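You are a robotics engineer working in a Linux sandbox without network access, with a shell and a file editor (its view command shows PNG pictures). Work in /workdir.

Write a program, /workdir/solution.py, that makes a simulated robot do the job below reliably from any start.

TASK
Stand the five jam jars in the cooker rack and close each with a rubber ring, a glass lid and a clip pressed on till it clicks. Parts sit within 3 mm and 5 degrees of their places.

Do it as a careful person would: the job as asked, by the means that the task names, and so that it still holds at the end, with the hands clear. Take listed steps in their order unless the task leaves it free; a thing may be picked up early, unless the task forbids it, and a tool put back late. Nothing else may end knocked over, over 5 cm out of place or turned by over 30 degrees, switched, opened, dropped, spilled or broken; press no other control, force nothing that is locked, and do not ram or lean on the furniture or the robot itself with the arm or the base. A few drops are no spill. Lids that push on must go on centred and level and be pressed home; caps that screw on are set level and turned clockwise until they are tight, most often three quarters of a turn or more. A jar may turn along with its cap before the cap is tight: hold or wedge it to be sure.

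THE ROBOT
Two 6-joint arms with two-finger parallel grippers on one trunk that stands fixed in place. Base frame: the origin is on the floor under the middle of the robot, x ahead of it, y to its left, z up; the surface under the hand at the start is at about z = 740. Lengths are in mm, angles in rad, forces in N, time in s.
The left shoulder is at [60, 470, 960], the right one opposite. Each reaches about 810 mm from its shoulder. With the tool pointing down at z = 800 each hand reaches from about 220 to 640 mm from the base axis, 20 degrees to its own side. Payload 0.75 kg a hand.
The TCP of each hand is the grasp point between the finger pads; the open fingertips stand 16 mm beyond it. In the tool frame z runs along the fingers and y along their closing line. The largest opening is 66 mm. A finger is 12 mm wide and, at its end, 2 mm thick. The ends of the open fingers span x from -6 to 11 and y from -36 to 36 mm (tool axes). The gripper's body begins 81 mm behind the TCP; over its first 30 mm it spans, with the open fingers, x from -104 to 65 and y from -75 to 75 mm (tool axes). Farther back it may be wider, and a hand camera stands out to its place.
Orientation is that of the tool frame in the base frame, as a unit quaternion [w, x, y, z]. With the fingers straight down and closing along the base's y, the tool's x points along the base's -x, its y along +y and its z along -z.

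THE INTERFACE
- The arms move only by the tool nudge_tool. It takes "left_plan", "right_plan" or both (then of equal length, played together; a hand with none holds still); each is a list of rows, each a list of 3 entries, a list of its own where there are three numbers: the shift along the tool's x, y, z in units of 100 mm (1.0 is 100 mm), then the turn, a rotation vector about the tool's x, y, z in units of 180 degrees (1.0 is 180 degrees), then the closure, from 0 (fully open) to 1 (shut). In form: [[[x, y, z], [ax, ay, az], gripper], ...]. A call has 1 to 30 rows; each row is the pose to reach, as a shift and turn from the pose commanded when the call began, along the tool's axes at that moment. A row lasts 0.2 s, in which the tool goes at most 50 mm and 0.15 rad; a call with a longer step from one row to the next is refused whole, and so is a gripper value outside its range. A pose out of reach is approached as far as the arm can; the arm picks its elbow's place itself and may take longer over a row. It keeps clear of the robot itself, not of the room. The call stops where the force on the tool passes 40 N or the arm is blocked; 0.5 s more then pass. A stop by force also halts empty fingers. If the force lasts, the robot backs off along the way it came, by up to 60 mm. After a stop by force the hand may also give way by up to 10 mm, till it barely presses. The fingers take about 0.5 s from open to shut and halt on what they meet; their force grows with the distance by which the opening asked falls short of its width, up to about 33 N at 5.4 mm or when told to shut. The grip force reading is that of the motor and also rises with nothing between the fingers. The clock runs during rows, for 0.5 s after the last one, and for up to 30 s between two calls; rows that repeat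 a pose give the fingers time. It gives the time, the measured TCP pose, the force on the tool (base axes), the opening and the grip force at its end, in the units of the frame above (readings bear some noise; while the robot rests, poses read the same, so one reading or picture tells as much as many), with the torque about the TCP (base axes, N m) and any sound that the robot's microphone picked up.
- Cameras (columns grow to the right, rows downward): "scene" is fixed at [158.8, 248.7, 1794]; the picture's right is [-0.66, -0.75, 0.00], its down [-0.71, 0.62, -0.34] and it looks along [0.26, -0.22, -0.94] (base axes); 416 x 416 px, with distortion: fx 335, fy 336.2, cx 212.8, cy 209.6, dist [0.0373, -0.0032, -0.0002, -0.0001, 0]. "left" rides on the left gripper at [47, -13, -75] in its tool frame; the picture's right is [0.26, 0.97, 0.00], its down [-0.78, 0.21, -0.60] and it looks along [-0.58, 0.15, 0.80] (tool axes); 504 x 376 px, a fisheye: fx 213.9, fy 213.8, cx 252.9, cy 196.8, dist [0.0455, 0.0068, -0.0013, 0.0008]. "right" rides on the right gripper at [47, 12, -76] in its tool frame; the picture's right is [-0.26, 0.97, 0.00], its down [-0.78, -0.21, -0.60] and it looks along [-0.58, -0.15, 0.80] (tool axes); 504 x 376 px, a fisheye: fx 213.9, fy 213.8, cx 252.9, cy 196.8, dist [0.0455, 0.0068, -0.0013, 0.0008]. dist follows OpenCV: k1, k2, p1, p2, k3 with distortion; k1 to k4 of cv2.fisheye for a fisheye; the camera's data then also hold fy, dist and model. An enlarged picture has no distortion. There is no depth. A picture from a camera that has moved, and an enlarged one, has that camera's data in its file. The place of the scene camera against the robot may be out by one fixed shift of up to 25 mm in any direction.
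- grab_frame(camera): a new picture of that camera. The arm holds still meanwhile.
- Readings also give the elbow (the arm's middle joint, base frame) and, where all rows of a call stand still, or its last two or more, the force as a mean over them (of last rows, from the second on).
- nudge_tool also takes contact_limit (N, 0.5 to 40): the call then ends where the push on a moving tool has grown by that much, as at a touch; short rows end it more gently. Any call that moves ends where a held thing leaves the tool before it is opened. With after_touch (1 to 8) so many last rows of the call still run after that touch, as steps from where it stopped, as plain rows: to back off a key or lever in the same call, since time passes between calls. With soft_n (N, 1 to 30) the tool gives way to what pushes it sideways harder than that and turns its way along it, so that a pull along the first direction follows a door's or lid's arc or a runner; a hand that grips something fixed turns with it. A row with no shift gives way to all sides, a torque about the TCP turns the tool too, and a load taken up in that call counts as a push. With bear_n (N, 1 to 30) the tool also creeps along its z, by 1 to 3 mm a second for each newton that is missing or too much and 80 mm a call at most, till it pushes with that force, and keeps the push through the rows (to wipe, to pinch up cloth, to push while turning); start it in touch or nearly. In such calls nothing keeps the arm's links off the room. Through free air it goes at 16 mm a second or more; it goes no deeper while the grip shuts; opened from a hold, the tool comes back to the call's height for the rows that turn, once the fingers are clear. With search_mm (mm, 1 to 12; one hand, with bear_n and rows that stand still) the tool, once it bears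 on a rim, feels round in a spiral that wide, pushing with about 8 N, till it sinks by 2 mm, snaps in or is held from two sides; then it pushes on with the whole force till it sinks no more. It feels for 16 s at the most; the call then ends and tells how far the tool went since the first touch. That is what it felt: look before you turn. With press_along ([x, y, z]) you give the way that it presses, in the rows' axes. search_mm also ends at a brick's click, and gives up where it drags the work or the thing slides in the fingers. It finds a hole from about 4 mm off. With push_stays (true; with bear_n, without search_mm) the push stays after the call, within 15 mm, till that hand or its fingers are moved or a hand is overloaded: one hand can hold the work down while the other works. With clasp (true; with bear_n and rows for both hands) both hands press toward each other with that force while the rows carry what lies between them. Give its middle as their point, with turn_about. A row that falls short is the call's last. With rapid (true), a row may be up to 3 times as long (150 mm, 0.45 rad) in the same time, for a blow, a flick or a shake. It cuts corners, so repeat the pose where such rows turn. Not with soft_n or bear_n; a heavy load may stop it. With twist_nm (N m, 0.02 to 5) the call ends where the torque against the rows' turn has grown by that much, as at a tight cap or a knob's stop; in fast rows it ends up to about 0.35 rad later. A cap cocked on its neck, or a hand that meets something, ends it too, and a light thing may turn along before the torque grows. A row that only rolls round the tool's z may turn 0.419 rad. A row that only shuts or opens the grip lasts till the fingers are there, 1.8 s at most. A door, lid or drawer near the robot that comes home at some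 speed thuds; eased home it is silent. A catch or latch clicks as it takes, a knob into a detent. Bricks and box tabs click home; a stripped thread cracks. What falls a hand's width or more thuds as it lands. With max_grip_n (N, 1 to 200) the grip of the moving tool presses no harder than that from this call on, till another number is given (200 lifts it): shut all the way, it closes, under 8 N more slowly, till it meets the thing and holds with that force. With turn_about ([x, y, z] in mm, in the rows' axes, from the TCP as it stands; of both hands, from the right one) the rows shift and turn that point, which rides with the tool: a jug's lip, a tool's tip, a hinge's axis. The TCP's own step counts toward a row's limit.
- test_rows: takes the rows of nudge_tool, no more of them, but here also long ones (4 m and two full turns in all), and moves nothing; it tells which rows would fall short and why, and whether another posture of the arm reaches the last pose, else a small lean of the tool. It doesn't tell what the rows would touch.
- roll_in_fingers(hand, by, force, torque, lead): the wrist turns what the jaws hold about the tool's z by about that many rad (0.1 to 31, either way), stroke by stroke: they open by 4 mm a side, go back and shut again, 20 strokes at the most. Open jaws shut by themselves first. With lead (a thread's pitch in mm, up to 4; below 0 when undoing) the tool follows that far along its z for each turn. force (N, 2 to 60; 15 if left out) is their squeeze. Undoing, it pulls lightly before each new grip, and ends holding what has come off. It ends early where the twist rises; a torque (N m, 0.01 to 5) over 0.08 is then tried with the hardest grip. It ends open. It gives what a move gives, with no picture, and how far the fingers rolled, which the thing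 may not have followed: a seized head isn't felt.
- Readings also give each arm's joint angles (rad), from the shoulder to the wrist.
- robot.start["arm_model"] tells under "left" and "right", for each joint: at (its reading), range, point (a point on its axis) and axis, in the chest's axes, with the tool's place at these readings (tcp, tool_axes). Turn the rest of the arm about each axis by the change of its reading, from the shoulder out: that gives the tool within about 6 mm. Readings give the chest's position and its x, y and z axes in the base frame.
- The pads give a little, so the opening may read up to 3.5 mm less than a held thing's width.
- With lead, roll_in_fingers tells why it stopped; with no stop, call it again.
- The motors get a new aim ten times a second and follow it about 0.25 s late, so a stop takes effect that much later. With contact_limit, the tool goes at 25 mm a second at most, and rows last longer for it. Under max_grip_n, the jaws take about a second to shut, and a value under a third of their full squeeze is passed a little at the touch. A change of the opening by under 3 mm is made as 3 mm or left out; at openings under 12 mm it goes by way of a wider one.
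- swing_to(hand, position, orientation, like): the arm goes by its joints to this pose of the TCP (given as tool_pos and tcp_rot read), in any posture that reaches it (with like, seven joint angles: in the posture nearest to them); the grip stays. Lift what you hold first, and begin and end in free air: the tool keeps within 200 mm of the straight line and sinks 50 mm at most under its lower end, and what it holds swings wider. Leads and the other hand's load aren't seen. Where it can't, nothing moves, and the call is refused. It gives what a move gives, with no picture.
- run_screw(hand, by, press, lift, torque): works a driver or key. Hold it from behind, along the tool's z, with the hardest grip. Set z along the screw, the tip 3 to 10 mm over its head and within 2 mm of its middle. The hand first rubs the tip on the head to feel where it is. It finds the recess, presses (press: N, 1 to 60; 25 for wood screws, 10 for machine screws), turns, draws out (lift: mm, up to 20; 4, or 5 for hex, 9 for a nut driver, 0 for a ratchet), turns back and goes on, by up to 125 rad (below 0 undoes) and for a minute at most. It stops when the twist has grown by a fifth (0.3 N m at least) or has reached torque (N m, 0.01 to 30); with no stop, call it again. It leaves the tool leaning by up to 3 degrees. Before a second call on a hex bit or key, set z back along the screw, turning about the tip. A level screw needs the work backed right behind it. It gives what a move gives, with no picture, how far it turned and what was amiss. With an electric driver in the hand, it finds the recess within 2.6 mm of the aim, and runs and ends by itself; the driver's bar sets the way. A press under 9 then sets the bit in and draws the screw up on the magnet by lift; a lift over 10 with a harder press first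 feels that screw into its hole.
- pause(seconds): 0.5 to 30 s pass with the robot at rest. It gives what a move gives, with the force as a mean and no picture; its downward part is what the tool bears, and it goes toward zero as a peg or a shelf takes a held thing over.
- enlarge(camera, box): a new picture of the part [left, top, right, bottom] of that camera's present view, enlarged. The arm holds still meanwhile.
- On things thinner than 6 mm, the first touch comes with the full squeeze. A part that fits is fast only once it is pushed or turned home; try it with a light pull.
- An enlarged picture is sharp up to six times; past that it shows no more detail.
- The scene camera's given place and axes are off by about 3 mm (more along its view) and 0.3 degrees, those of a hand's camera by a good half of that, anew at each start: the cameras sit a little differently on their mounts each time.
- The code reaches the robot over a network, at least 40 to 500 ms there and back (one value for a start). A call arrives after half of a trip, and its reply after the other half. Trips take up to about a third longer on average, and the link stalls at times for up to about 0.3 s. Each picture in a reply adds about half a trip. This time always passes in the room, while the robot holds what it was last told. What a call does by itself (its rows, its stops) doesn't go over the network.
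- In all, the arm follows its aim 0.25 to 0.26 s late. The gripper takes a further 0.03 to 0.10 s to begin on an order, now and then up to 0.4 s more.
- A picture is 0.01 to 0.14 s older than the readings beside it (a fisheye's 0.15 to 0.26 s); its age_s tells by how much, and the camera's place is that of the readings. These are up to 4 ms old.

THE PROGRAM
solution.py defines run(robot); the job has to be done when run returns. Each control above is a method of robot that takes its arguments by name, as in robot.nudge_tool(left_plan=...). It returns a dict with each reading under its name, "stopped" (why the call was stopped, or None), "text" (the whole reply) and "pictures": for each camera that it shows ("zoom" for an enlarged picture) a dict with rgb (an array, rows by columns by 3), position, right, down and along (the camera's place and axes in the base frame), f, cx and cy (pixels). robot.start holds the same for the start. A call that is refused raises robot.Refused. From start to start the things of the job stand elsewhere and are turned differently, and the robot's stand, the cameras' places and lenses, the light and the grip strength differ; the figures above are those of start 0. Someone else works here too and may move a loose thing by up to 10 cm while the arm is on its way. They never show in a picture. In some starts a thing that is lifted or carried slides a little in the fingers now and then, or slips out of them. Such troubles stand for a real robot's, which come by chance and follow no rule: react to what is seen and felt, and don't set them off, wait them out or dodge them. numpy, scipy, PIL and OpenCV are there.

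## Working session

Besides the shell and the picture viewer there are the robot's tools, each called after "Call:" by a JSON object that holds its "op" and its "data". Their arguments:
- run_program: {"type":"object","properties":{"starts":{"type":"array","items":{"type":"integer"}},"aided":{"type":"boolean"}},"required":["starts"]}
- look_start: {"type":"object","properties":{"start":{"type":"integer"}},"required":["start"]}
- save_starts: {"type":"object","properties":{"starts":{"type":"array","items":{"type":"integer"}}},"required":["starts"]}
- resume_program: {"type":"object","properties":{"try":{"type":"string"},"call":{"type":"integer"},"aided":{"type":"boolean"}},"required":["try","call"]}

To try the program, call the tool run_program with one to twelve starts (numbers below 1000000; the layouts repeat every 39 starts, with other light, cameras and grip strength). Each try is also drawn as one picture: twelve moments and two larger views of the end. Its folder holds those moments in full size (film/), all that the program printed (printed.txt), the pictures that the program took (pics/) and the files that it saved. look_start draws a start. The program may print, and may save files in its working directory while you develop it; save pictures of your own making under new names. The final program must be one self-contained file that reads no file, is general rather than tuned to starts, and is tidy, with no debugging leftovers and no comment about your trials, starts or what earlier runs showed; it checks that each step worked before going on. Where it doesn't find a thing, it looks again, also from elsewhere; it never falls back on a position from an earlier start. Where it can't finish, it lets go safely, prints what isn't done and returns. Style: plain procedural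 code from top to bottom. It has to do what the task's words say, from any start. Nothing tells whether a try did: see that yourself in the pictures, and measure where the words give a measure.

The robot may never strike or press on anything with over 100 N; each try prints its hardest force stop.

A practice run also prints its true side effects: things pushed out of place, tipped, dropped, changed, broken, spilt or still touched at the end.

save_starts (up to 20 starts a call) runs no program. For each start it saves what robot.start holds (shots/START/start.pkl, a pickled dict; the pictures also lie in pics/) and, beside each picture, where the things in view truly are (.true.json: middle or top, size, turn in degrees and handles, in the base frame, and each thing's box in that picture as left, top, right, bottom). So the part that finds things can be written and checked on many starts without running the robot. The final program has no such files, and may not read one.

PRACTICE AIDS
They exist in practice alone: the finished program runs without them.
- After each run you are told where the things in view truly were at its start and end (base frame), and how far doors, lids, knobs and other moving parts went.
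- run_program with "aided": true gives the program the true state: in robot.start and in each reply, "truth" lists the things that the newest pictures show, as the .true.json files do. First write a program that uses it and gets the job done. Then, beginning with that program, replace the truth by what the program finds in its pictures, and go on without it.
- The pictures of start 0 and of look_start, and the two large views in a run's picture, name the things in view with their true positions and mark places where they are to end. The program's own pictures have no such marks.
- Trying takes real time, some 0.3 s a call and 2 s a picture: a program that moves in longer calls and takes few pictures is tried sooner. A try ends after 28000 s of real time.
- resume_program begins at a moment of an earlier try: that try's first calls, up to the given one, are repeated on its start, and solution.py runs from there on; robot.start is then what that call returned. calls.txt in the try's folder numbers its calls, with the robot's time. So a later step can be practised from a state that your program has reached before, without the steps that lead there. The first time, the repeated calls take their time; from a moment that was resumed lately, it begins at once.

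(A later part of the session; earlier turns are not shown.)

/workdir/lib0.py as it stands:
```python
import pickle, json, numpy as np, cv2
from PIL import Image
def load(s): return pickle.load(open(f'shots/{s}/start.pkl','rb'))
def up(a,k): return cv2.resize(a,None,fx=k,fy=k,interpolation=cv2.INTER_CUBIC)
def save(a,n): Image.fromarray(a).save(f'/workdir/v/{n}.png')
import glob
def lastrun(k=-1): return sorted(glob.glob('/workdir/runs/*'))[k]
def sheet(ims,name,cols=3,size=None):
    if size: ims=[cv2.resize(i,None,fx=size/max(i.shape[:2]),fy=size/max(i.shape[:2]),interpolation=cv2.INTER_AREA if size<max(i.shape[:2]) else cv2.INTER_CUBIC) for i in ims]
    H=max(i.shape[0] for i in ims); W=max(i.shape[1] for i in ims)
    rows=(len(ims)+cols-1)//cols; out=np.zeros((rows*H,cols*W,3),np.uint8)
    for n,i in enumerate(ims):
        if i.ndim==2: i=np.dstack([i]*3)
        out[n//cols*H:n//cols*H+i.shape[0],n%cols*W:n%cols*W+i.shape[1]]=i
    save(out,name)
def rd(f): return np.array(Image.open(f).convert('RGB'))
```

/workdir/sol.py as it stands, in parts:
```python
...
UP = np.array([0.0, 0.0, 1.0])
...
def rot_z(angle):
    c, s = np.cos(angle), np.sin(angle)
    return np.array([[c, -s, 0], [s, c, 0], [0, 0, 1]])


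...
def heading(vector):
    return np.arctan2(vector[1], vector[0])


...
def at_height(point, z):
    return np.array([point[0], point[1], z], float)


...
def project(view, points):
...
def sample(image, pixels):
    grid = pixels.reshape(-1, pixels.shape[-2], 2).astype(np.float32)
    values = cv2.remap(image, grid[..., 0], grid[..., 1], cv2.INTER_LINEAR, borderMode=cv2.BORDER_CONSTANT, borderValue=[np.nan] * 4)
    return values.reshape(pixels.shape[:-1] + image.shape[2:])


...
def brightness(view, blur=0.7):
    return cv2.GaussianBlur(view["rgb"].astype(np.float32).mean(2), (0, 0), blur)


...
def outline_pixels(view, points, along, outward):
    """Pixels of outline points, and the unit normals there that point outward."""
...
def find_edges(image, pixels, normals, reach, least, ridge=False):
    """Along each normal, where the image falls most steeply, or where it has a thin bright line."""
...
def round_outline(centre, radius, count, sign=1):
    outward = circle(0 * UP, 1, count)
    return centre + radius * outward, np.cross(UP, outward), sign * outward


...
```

View /workdir/v/jar.png

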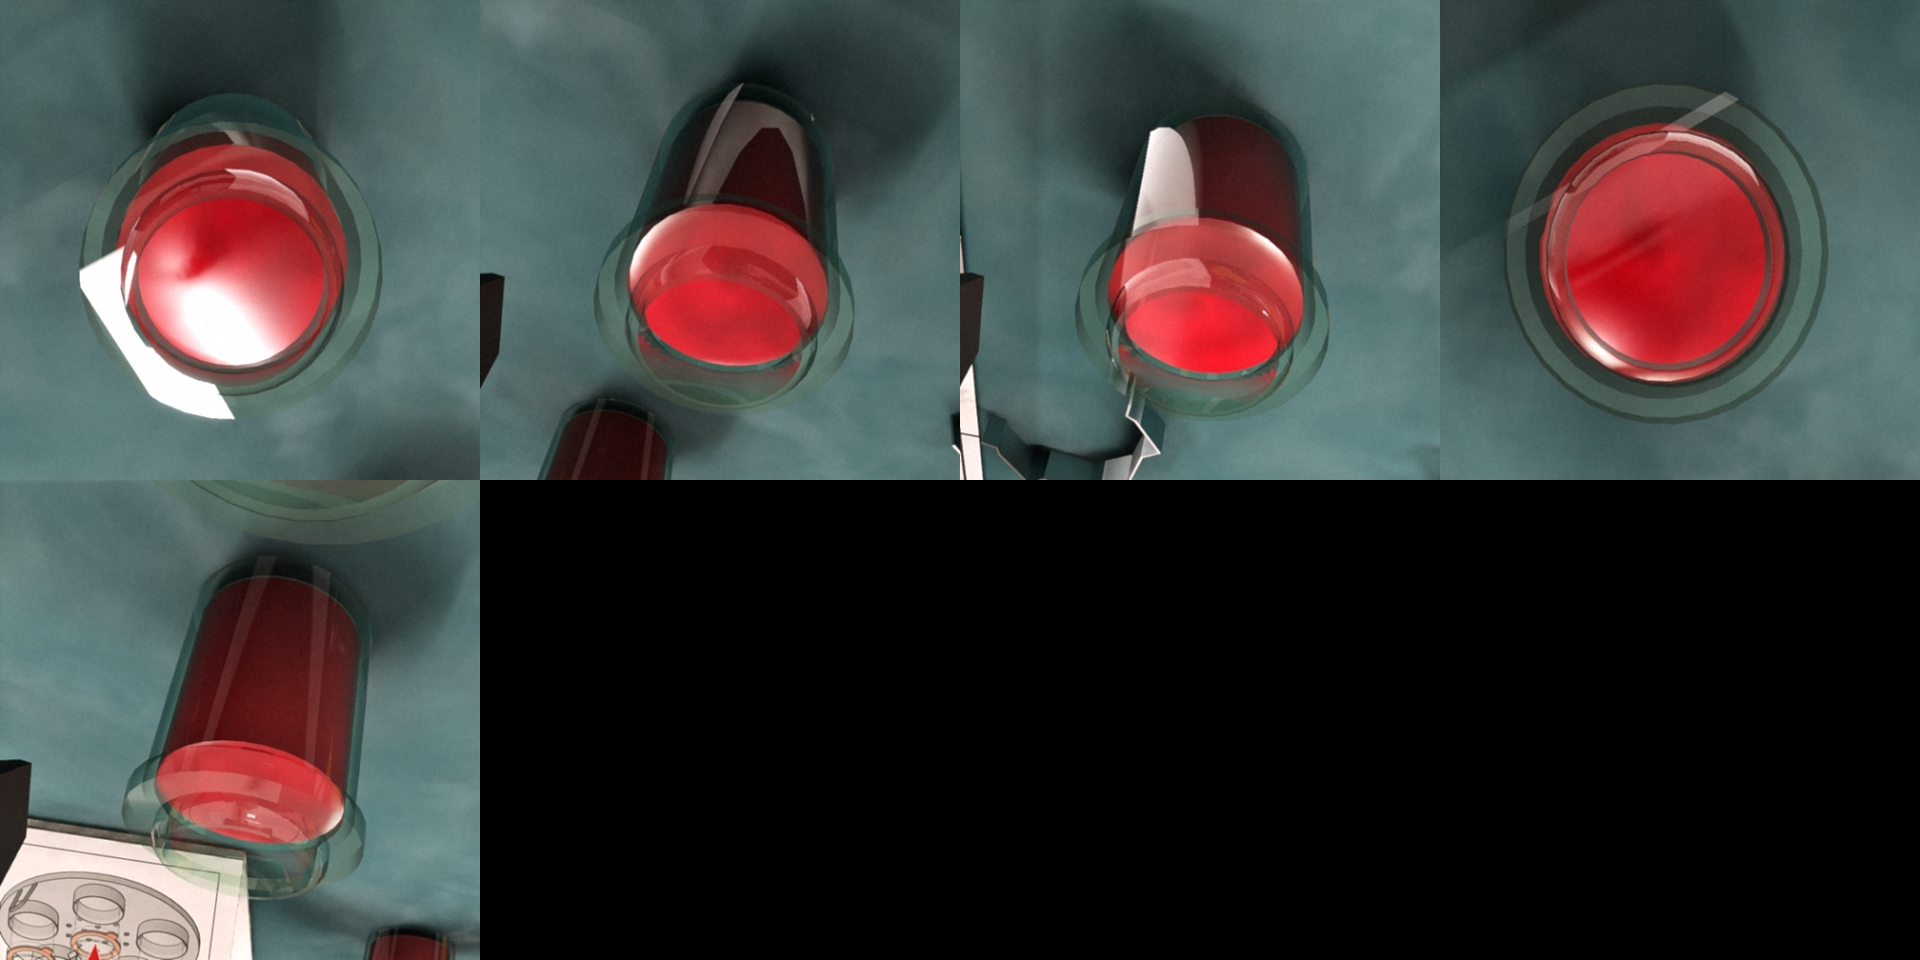

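View /workdir/v/clip.png

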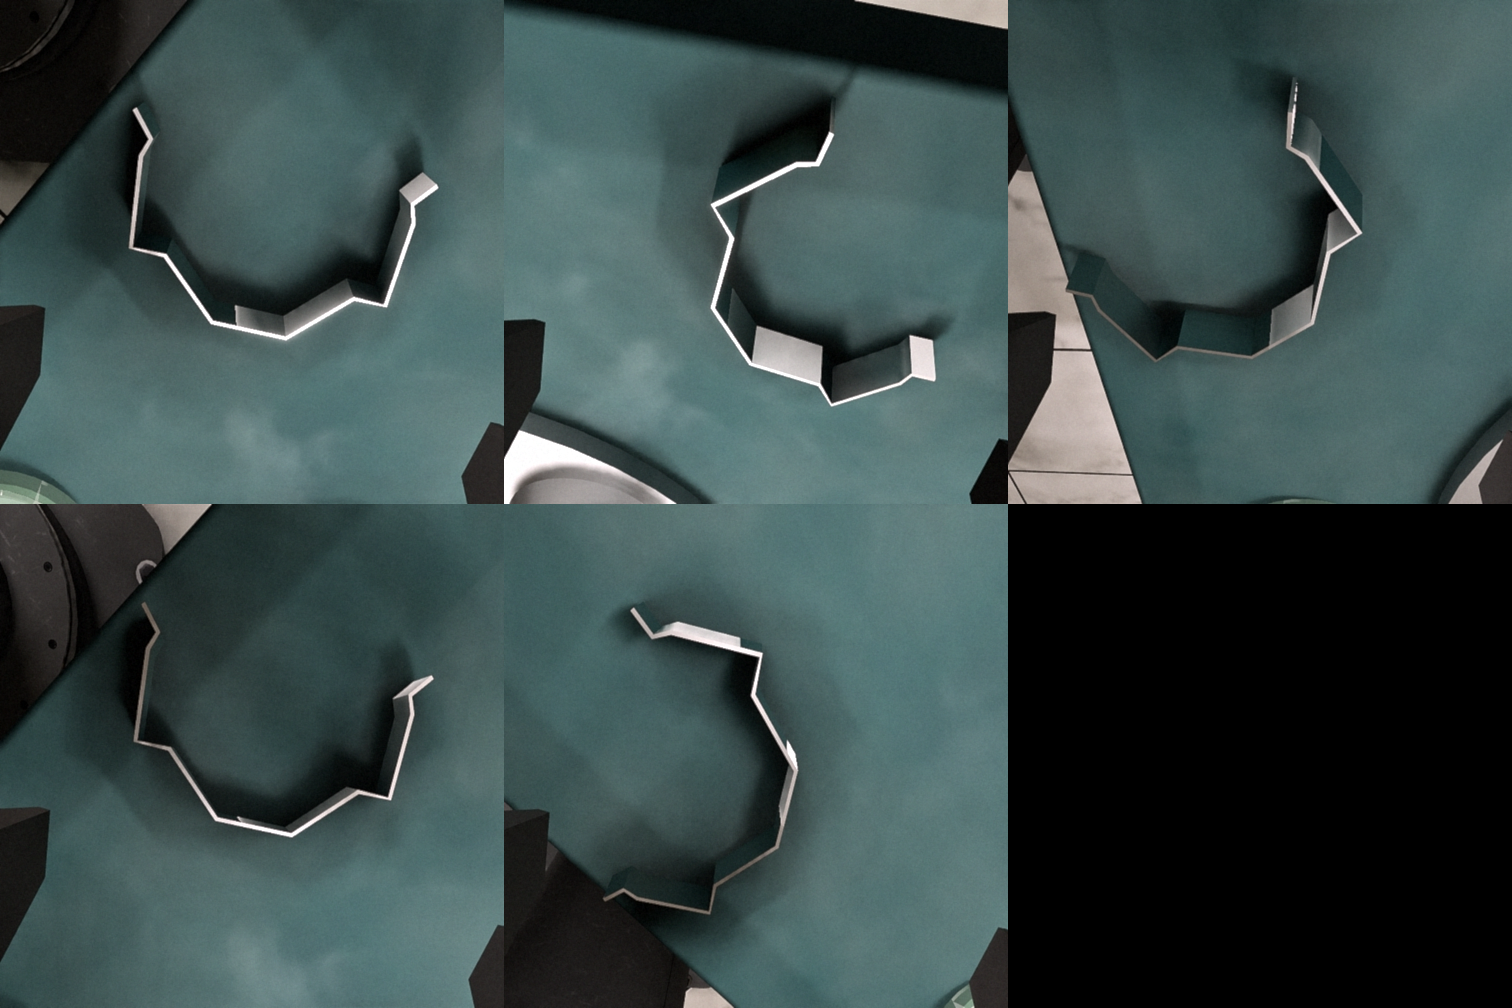

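View /workdir/v/lidring.png

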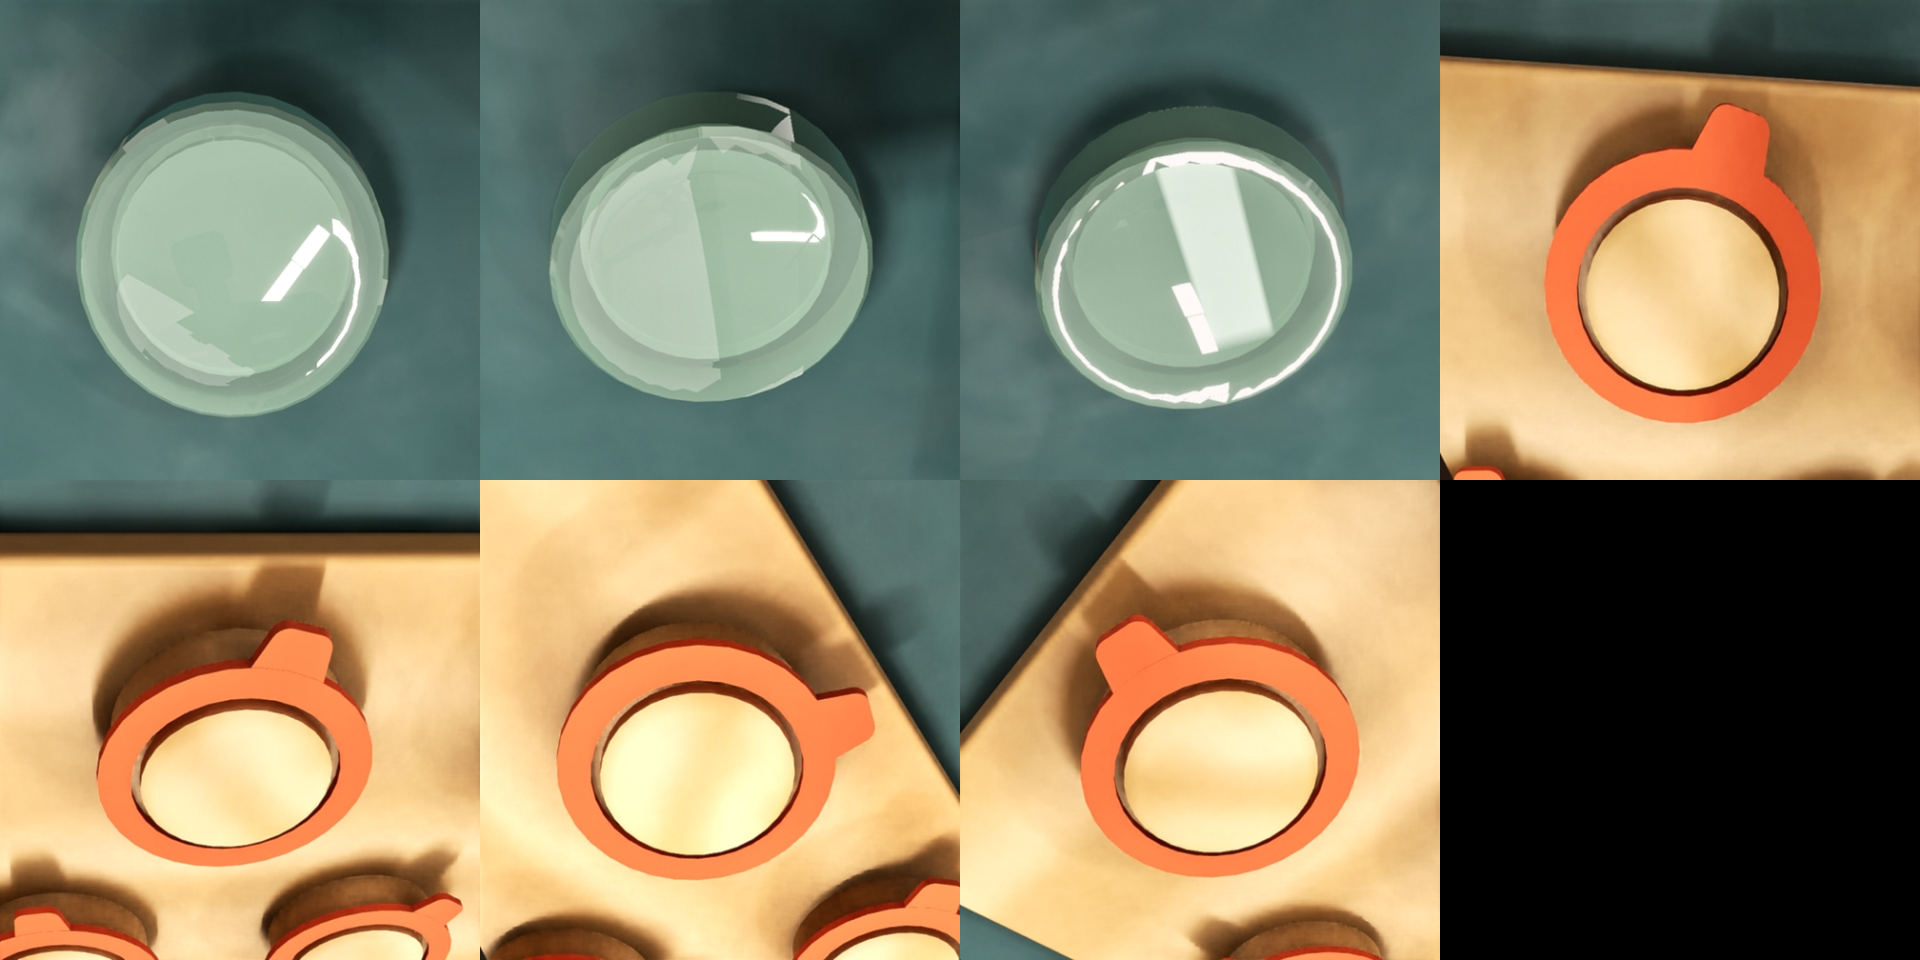

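View /workdir/v/finger.png

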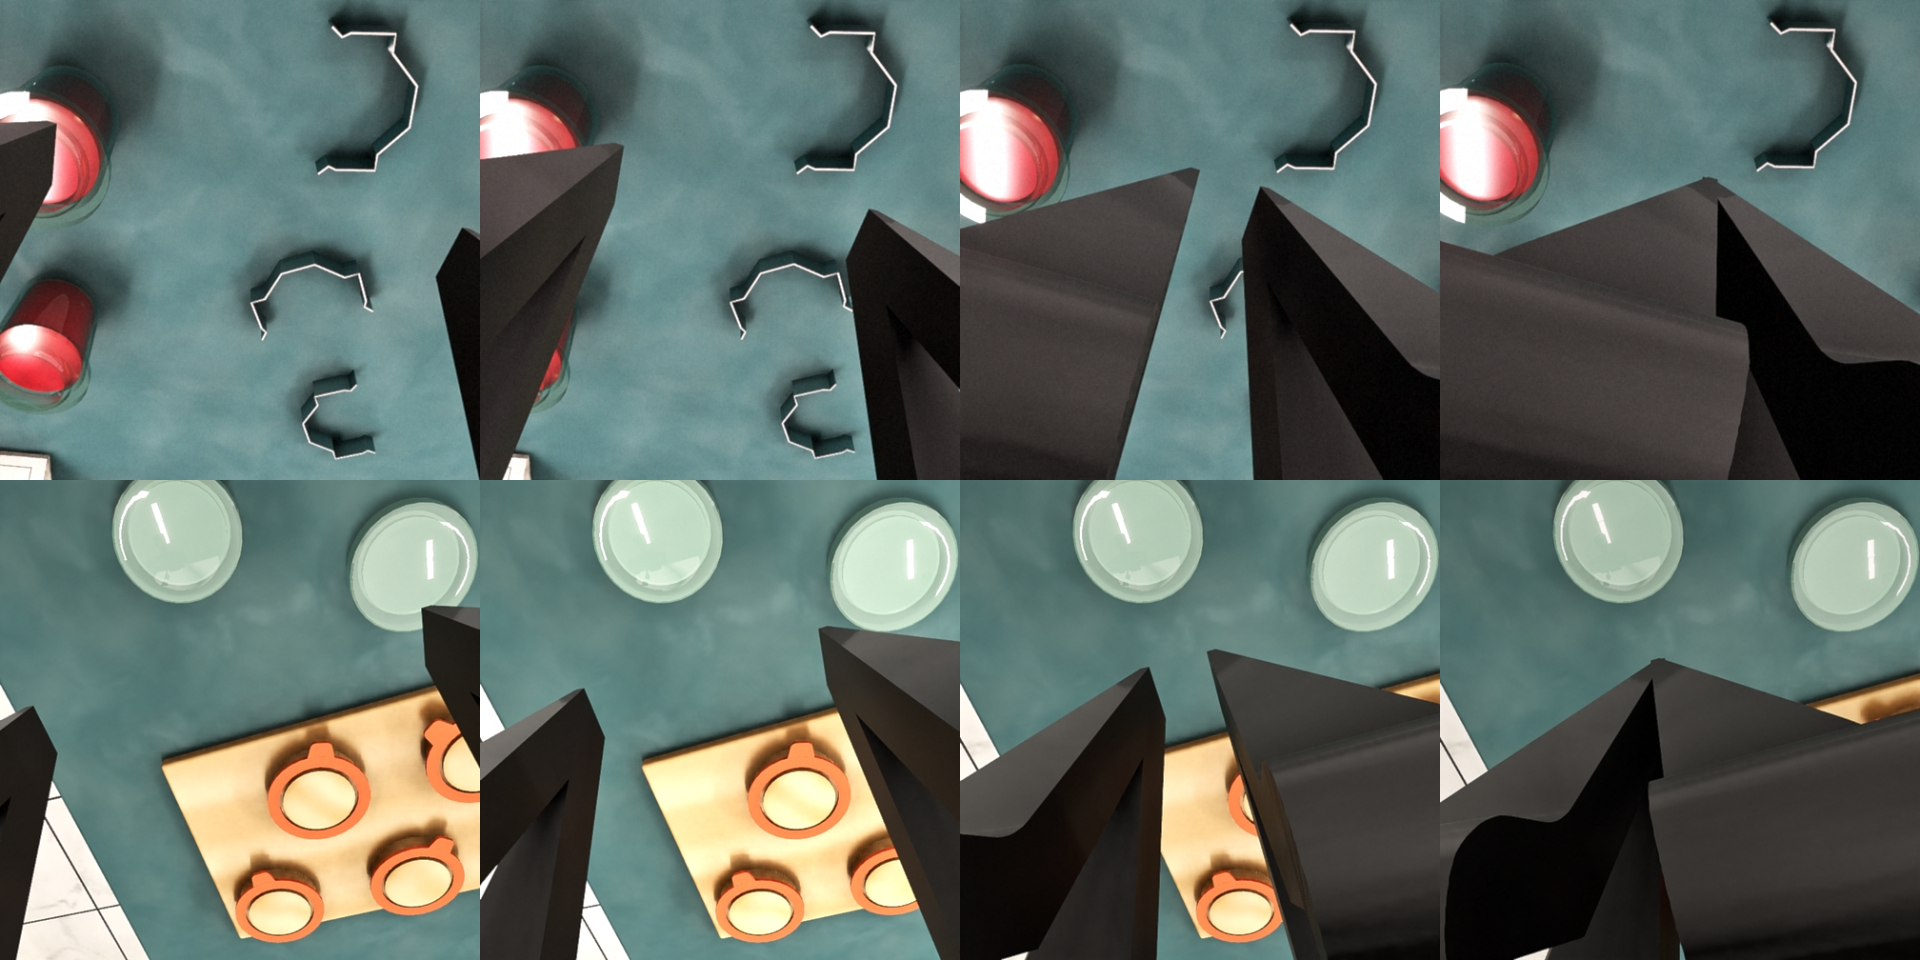

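View /workdir/start0/pics/000_scene.png

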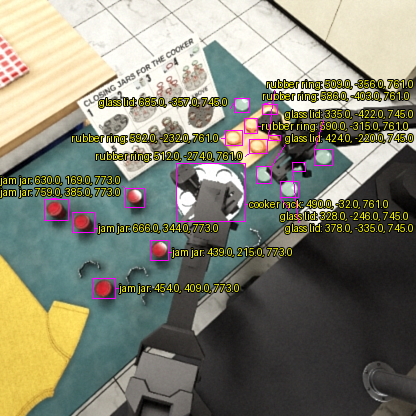

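```bash
cd /workdir && cat > geo2.py <<'E'
import pickle
from sol import *
from lib0 import *
from scipy.optimize import minimize
np.set_printoptions(precision=2,suppress=True,linewidth=200)
V=pickle.load(open('runs/010_start6/views.pkl','rb'))
def grads(v):
    im=cv2.GaussianBlur(v['rgb'].astype(np.float32),(0,0),0.8); im=np.log(im+20)
    return cv2.Sobel(im,cv2.CV_32F,1,0)/8,cv2.Sobel(im,cv2.CV_32F,0,1)/8
def score(v,G,c,r,n=90):
    p,a,o=round_outline(c,r,n); px,nr=outline_pixels(v,p,a,o)
    g=sample(G[0],px[None])[0]*nr[:,:1]+sample(G[1],px[None])[0]*nr[:,1:]
    return np.nanmean(np.minimum(np.linalg.norm(g,axis=1),0.06))
def hough(tag,c0,r0,rs,zs,name):
    vs=[v for v in V if v['tag']==tag]; Gs=[grads(v) for v in vs]
    best=max(((sum(score(v,G,np.array([c0[0]+dx,c0[1]+dy,c0[2]+dz]),r0) for v,G in zip(vs,Gs)),dx,dy,dz) for dx in np.arange(-4,4.1,.5) for dy in np.arange(-4,4.1,.5) for dz in np.arange(-5,5.1,1)))
    x=minimize(lambda x:-sum(score(v,G,x[:3],x[3]) for v,G in zip(vs,Gs)),np.r_[np.array(c0)+best[1:],r0],method='Nelder-Mead',options=dict(initial_simplex=np.r_[np.array(c0)+best[1:],r0]+np.vstack([np.zeros(4),np.eye(4)*.3]))).x
    print(tag,x)
    H=np.array([[sum(score(v,G,at_height(x,z),r,60) for v,G in zip(vs,Gs)) for r in rs] for z in zs[::-1]])
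    pk=np.argwhere((H==cv2.dilate(H,np.ones((7,7)))))
    pk=pk[np.argsort(-H[tuple(pk.T)])[:14]]
    print([(round(rs[j],1),round(zs[::-1][i],1),round(H[i,j],3)) for i,j in pk])
    save(up((255*H/H.max()).astype(np.uint8),4),name)
    return x
hough('jar',[322,236,800],28,np.arange(14,31,.2),np.arange(736,812,.4),'h1')
hough('lid',[317,-168,750],28,np.arange(14,31,.2),np.arange(736,756,.2),'h2')
hough('ring',[533,-292,762],28,np.arange(14,31,.2),np.arange(746,772,.2),'h3')
sheet([rd(f'v/h{k}.png') for k in (1,2,3)],'a',3)
E
OMP_NUM_THREADS=1 timeout 500 python3 geo2.py
```

```text
jar [321.16 234.2  798.26  27.87]
[(np.float64(22.2), np.float64(787.6), np.float64(0.237)), (np.float64(17.4), np.float64(804.8), np.float64(0.225)), (np.float64(20.4), np.float64(798.4), np.float64(0.22)), (np.float64(17.4), np.float64(794.4), np.float64(0.211)), (np.float64(27.8), np.float64(798.4), np.float64(0.205)), (np.float64(19.0), np.float64(804.8), np.float64(0.198)), (np.float64(25.0), np.float64(790.0), np.float64(0.196)), (np.float64(20.4), np.float64(801.6), np.float64(0.194)), (np.float64(28.0), np.float64(792.8), np.float64(0.186)), (np.float64(19.0), np.float64(792.8), np.float64(0.176)), (np.float64(27.4), np.float64(795.6), np.float64(0.175)), (np.float64(25.2), np.float64(783.6), np.float64(0.16)), (np.float64(22.4), np.float64(740.0), np.float64(0.156)), (np.float64(21.6), np.float64(796.0), np.float64(0.154))]
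lid [ 318.49 -169.3   747.93   27.88]
[(np.float64(27.8), np.float64(748.0), np.float64(0.174)), (np.float64(26.8), np.float64(749.2), np.float64(0.165)), (np.float64(21.4), np.float64(743.0), np.float64(0.142)), (np.float64(22.8), np.float64(738.4), np.float64(0.116)), (np.float64(27.8), np.float64(738.0), np.float64(0.115)), (np.float64(24.8), np.float64(749.0), np.float64(0.092)), (np.float64(27.4), np.float64(736.2), np.float64(0.092)), (np.float64(30.0), np.float64(742.4), np.float64(0.087)), (np.float64(25.8), np.float64(743.6), np.float64(0.081)), (np.float64(28.4), np.float64(742.0), np.float64(0.08)), (np.float64(23.6), np.float64(743.2), np.float64(0.073)), (np.float64(26.2), np.float64(737.2), np.float64(0.072)), (np.float64(23.0), np.float64(753.2), np.float64(0.072)), (np.float64(24.8), np.float64(745.4), np.float64(0.072))]
ring [ 536.99 -291.74  759.6    28.01]
[(np.float64(21.2), np.float64(759.2), np.float64(0.24)), (np.float64(19.4), np.float64(760.6), np.float64(0.24)), (np.float64(28.0), np.float64(759.6), np.float64(0.229)), (np.float64(22.4), np.float64(765.2), np.float64(0.11)), (np.float64(27.6), np.float64(751.4), np.float64(0.105)), (np.float64(25.4), np.float64(746.8), np.float64(0.098)), (np.float64(20.4), np.float64(765.0), np.float64(0.097)), (np.float64(30.8), np.float64(747.8), np.float64(0.096)), (np.float64(21.0), np.float64(767.0), np.float64(0.096)), (np.float64(27.0), np.float64(746.0), np.float64(0.092)), (np.float64(26.0), np.float64(753.4), np.float64(0.092)), (np.float64(29.6), np.float64(755.0), np.float64(0.091)), (np.float64(24.4), np.float64(752.8), np.float64(0.087)), (np.float64(24.0), np.float64(750.0), np.float64(0.086))]
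```

View /workdir/v/a.png

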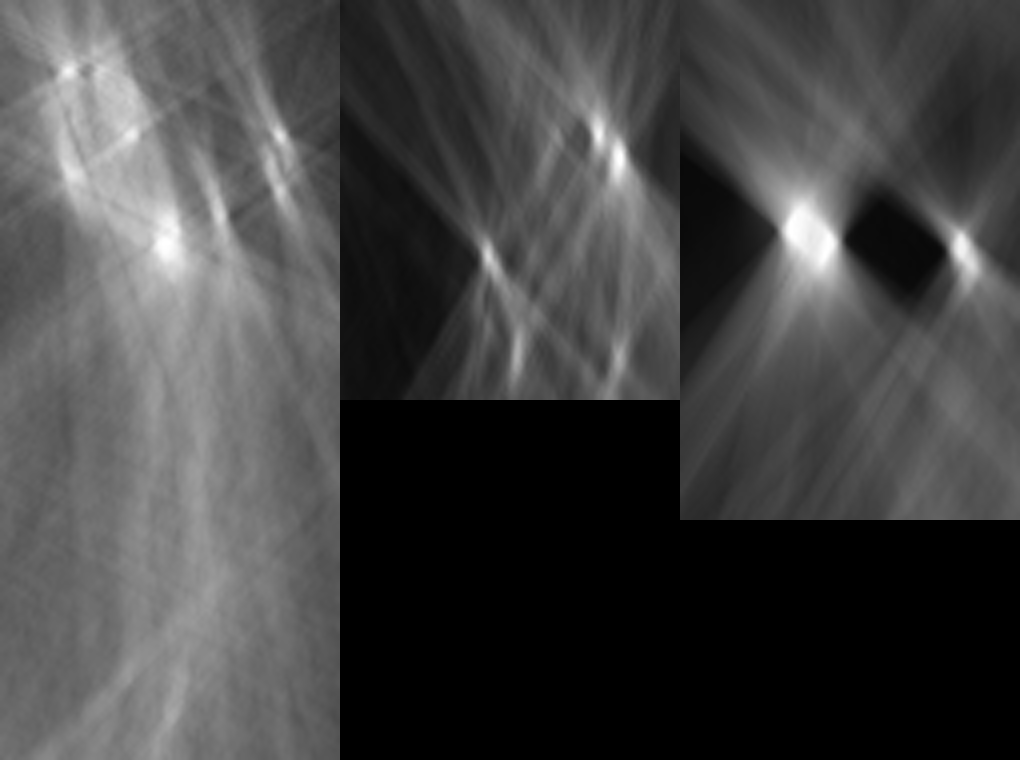

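```bash
cd /workdir && python3 -c "
import json
for s in (6,):
  import glob
  for f in glob.glob(f'shots/{s}/pics/*scene*.true.json'):
    for t in json.load(open(f)) if isinstance(json.load(open(f)),list) else json.load(open(f)).values(): print(t)
"; cat runs/010_start6/printed.txt | tail -30; ls v | head -80
```

```text
0.0
[{'name': 'cooker rack', 'centre': [467.0, 19.0, 761.0], 'size': [250.0, 224.0, 42.0], 'yaw': -89.0, 'tilt': 0, 'foot_top_z': [740.0, 782.0], 'box': [189, 170, 274, 246]}, {'name': 'jam jar', 'centre': [480.0, 485.0, 773.0], 'size': [56.0, 56.0, 66.0], 'yaw': -49.0, 'tilt': 0, 'foot_top_z': [740.0, 806.0], 'box': [60, 166, 84, 189]}, {'name': 'rubber ring', 'centre': [605.0, -162.0, 761.0], 'size': [56.0, 64.0, 2.0], 'yaw': -68.0, 'tilt': 0, 'foot_top_z': [760.0, 762.0], 'box': [291, 158, 310, 179]}, {'name': 'glass lid', 'centre': [317.0, -168.0, 745.0], 'size': [56.0, 56.0, 11.0], 'yaw': -137.0, 'tilt': 0, 'foot_top_z': [740.0, 751.0], 'box': [283, 258, 299, 278]}, {'name': 'jam jar', 'centre': [751.0, 328.0, 773.0], 'size': [56.0, 56.0, 66.0], 'yaw': 145.0, 'tilt': 0, 'foot_top_z': [740.0, 806.0], 'box': [132, 85, 153, 110]}, {'name': 'rubber ring', 'centre': [609.0, -244.0, 761.0], 'size': [56.0, 64.0, 2.0], 'yaw': -123.0, 'tilt': 0, 'foot_top_z': [760.0, 762.0], 'box': [320, 161, 340, 180]}, {'name': 'glass lid', 'centre': [430.0, -230.0, 745.0], 'size': [56.0, 56.0, 11.0], 'yaw': -112.0, 'tilt': 0, 'foot_top_z': [740.0, 751.0], 'box': [310, 221, 328, 239]}, {'name': 'jam jar', 'centre': [555.0, 235.0, 773.0], 'size': [56.0, 56.0, 66.0], 'yaw': 65.0, 'tilt': 0, 'foot_top_z': [740.0, 806.0], 'box': [153, 153, 172, 175]}, {'name': 'rubber ring', 'centre': [612.0, -333.0, 761.0], 'size': [56.0, 64.0, 2.0], 'yaw': -83.0, 'tilt': 0, 'foot_top_z':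 [760.0, 762.0], 'box': [350, 163, 370, 184]}, {'name': 'glass lid', 'centre': [390.0, -327.0, 745.0], 'size': [56.0, 56.0, 11.0], 'yaw': -131.0, 'tilt': 0, 'foot_top_z': [740.0, 751.0], 'box': [340, 240, 362, 260]}, {'name': 'jam jar', 'centre': [322.0, 236.0, 773.0], 'size': [56.0, 56.0, 66.0], 'yaw': 9.0, 'tilt': 0, 'foot_top_z': [740.0, 806.0], 'box': [138, 234, 159, 254]}, {'name': 'rubber ring', 'centre': [528.0, -210.0, 761.0], 'size': [56.0, 64.0, 2.0], 'yaw': -48.0, 'tilt': 0, 'foot_top_z': [760.0, 762.0], 'box': [304, 185, 324, 206]}, {'name': 'glass lid', 'centre': [310.0, -1.0, 745.0], 'size': [56.0, 56.0, 11.0], 'yaw': 179.0, 'tilt': 0, 'foot_top_z': [740.0, 751.0], 'box': [223, 252, 244, 272]}, {'name': 'jam jar', 'centre': [444.0, 232.0, 773.0], 'size': [56.0, 56.0, 66.0], 'yaw': 167.0, 'tilt': 0, 'foot_top_z': [740.0, 806.0], 'box': [147, 197, 167, 213]}, {'name': 'rubber ring', 'centre': [531.0, -292.0, 761.0], 'size': [56.0, 64.0, 2.0], 'yaw': -103.0, 'tilt': 0, 'foot_top_z': [760.0, 762.0], 'box': [335, 188, 354, 210]}, {'name': 'glass lid', 'centre': [288.0, -338.0, 745.0], 'size': [56.0, 56.0, 11.0], 'yaw': -141.0, 'tilt': 0, 'foot_top_z': [740.0, 751.0]}]
a.png
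b.png
card.png
clip.png
finger.png
grid.png
h1.png
h2.png
h3.png
jar.png
l0.png
lidring.png
parts.png
s0.png
```

```bash
cd /workdir && cat > geo3.py <<'E'
import pickle
from sol import *
from lib0 import *
np.set_printoptions(precision=2,suppress=True,linewidth=200)
V=pickle.load(open('runs/010_start6/views.pkl','rb'))
vs=[v for v in V if v['tag']=='clip']
for v in vs: v['place']=v['place']+2*UP
# hand-clicked corners of top edge, view0..4 (sheet coordinates)
P=[[(135,108),(151,139),(142,153),(131,246),(165,255),(213,321),(286,338),(354,298),(386,304),(413,222),(413,206),(437,186)],
   [None,(832,134),(818,163),(713,205),(732,239),(712,306),(752,364),(821,384),(832,404),(901,384),(912,376),(934,380)],
   [(1068,290),(1092,293),(1099,305),(1156,359),(1177,347),(1253,355),(1313,323),(1329,252),(1361,233),(1307,158),(1288,146),(1297,110)],
   [(143,604),(158,632),(149,647),(135,739),(170,748),(217,819),(291,835),(357,791),(390,798),(412,713),(410,696),(432,677)],
   [(631,608),(653,637),(670,633),(762,654),(753,695),(795,769),(778,847),(715,885),(710,912),(636,897),(624,890),(605,899)]]
P[1]=[(832,104),(832,134),(818,163),(797,164),(713,205),(732,239),(712,306),(752,364),(821,384),(832,404),(901,384),(912,376),(934,380)]
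def back(v,px,z):
    d=v['axes']@[(px[0]-v['cx'])/v['f'],(px[1]-v['cy'])/v['f'],1]; return v['place']+d*(z-v['place'][2])/d[2]
p0=np.array([back(vs[0],p,752) for p in P[0]]); c=(p0[0]+p0[-1])/2; s=p0[-1]-p0[0]; yaw=heading(s)
loc=(p0-c)@rot_z(yaw); print(c,np.degrees(yaw),loc)
sg=np.sign(loc[5,1]); half=np.abs((np.abs(loc[:6,:2])+np.abs(loc[::-1][:6,:2]))/2)
def model(x):
    h=x[4:16].reshape(6,2); pts=np.vstack([h*[-1,sg],(h*[1,sg])[::-1]]); pts=np.c_[pts,0*pts[:,0]]
    return pts@rot_z(x[3]).T+x[:3]
def outline(x):
    m=model(x); t=np.linspace(.2,.8,7)
    pts=(m[:-1,None]+(m[1:]-m[:-1])[:,None]*t[None,:,None]).reshape(-1,3); al=np.repeat(m[1:]-m[:-1],7,0); al/=np.linalg.norm(al,axis=1)[:,None]
    return pts,al,np.cross(al,UP)
x=np.r_[c,yaw,half.ravel(),np.zeros(10)]
for reach in (8,5,3,3):
    obs=[]
    for k,v in enumerate(vs):
        p,a,o=outline(x); px,n=outline_pixels(v,p+np.r_[x[16+2*k:18+2*k],0],a,o); e,g=find_edges(brightness(v),px,n,reach,8,ridge=True); obs.append((e,g,n))
    def res(x):
        p=outline(x)[0]
        return np.r_[np.hstack([(((project(v,p+np.r_[x[16+2*k:18+2*k],0])-e)*n).sum(1))[g] for k,(v,(e,g,n)) in enumerate(zip(vs,obs))]),x[16:]*1,x[5]*10,(x[4]-half[0,0])*2]
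    r=least_squares(res,x,loss='cauchy',f_scale=.5); x=r.x
print(x[:4],x[4:16].reshape(6,2),x[16:],np.median(abs(r.fun)))
ims=[]
for k,v in enumerate(vs):
    im=up(v['rgb'],2)
    for dz,col in ((0,(255,0,0)),(740-x[2],(255,255,0))):
        px=project(v,model(x)+np.r_[x[16+2*k:18+2*k],dz])*2+.5; cv2.polylines(im,[np.int32(px*16)],False,col,1,cv2.LINE_AA,4)
    ims.append(im[100:900])
sheet(ims[1:3],'a',2)
# fingers
for v in V[37:]:
    print(v['hand'],v['gap'])
E
OMP_NUM_THREADS=1 timeout 500 python3 geo3.py
```

```text
[281.93 136.34 752.  ] 35.77411799948369 [[-32.2    0.     0.  ]
 [-28.35  -4.7    0.  ]
 [-29.83  -7.64   0.  ]
 [-29.92 -26.53   0.  ]
 [-22.22 -26.77   0.  ]
 [ -8.83 -39.29   0.  ]
 [  9.23 -39.52   0.  ]
 [ 22.32 -26.63   0.  ]
 [ 30.1  -26.31   0.  ]
 [ 29.8   -7.89   0.  ]
 [ 28.63  -4.83   0.  ]
 [ 32.2    0.     0.  ]]
[281.33 137.18 755.24   0.63] [[32.2   0.  ]
 [27.78  5.25]
 [29.39  8.72]
 [29.41 27.03]
 [21.8  26.99]
 [ 8.97 39.48]] [-0.36 -0.13 -0.48 -0.06  0.2   0.36  0.17 -0.25  0.18  0.16] 0.07316332290169457
left 66.1
left 40.0
left 10.1
left 0.0
right 66.1
right 40.0
right 10.1
right 0.0
```

View /workdir/v/a.png

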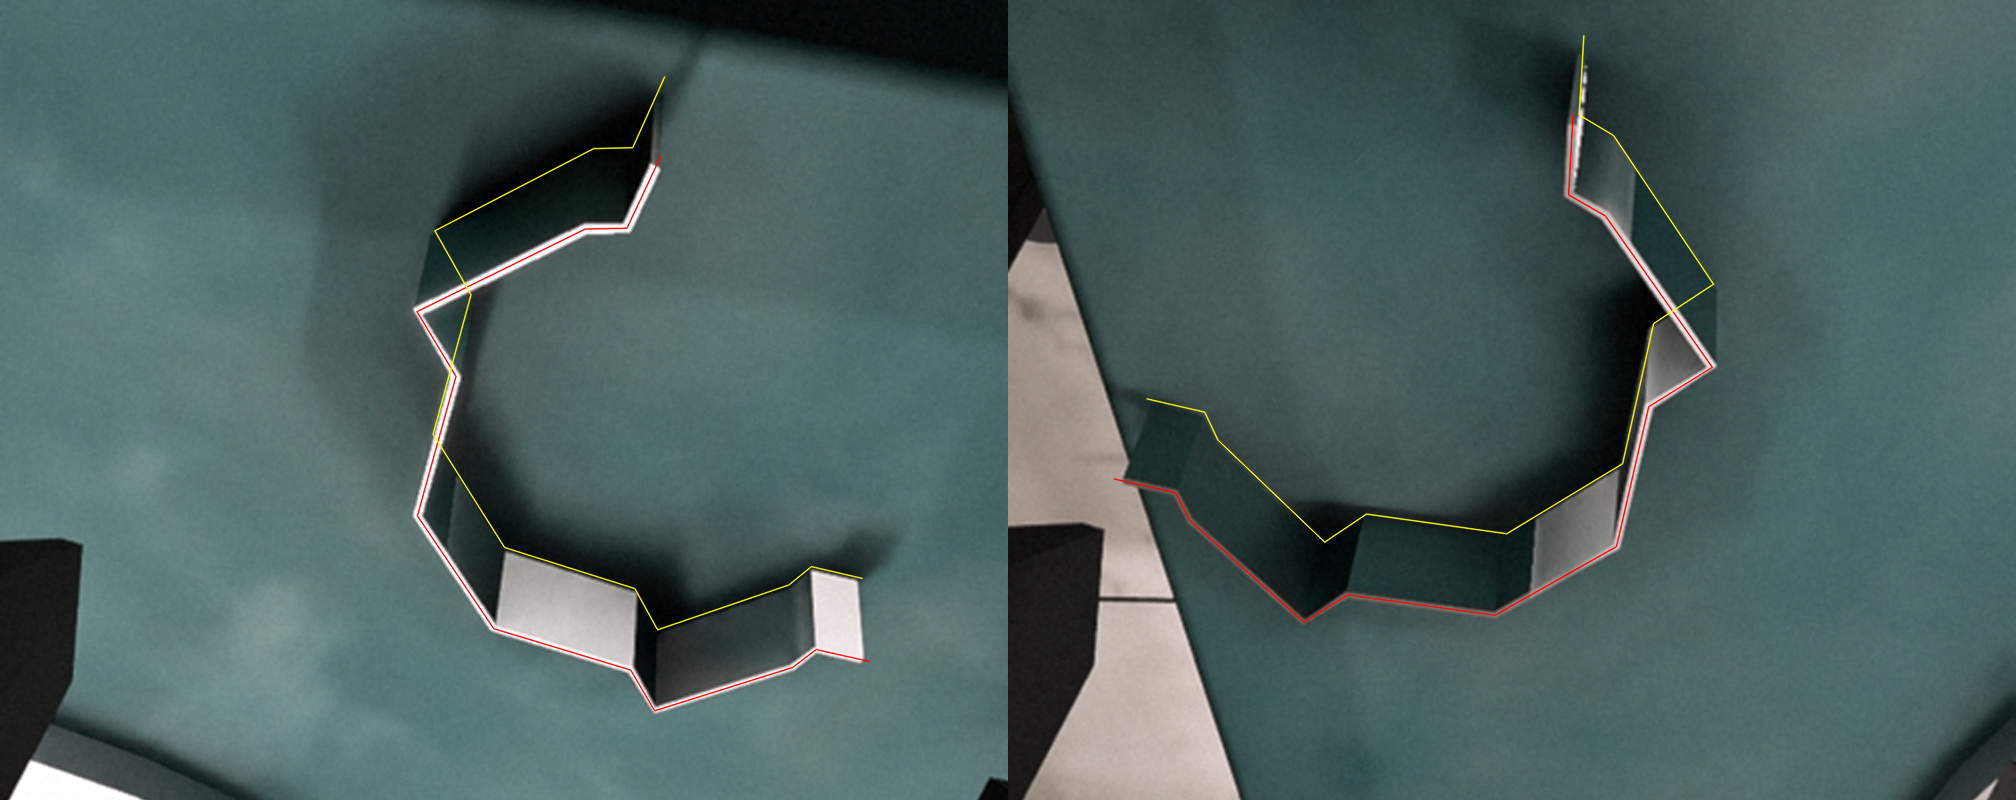

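```bash
cd /workdir && cat > geo4.py <<'E'
import pickle
from sol import *
from lib0 import *
np.set_printoptions(precision=2,suppress=True,linewidth=200)
V=pickle.load(open('runs/010_start6/views.pkl','rb'))
ims=[]
for v in [V[38],V[39],V[42],V[43]]:
    t=dict(v,place=v['mount'][0],axes=v['mount'][1])
    im=up(np.uint8(255*(v['rgb']/255.)**0.55),2); g=v['gap']/2
    for s in (-1,1):
        pts=np.array([[6,s*g,-20],[6,s*g,16],[6,s*(g+2),16],[-6,s*(g+2),16],[-6,s*g,16],[-6,s*g,-20]])
        cv2.polylines(im,[np.int32((project(t,pts)*2+.5)*16)],False,(255,0,0),1,cv2.LINE_AA,4)
        cv2.polylines(im,[np.int32((project(t,pts[[1,4]])*2+.5)*16)],False,(255,255,0),1,cv2.LINE_AA,4)
    ims.append(im[200:800])
sheet(ims,'a',2)
E
OMP_NUM_THREADS=1 timeout 500 python3 geo4.py
```

```text
(no output)
```

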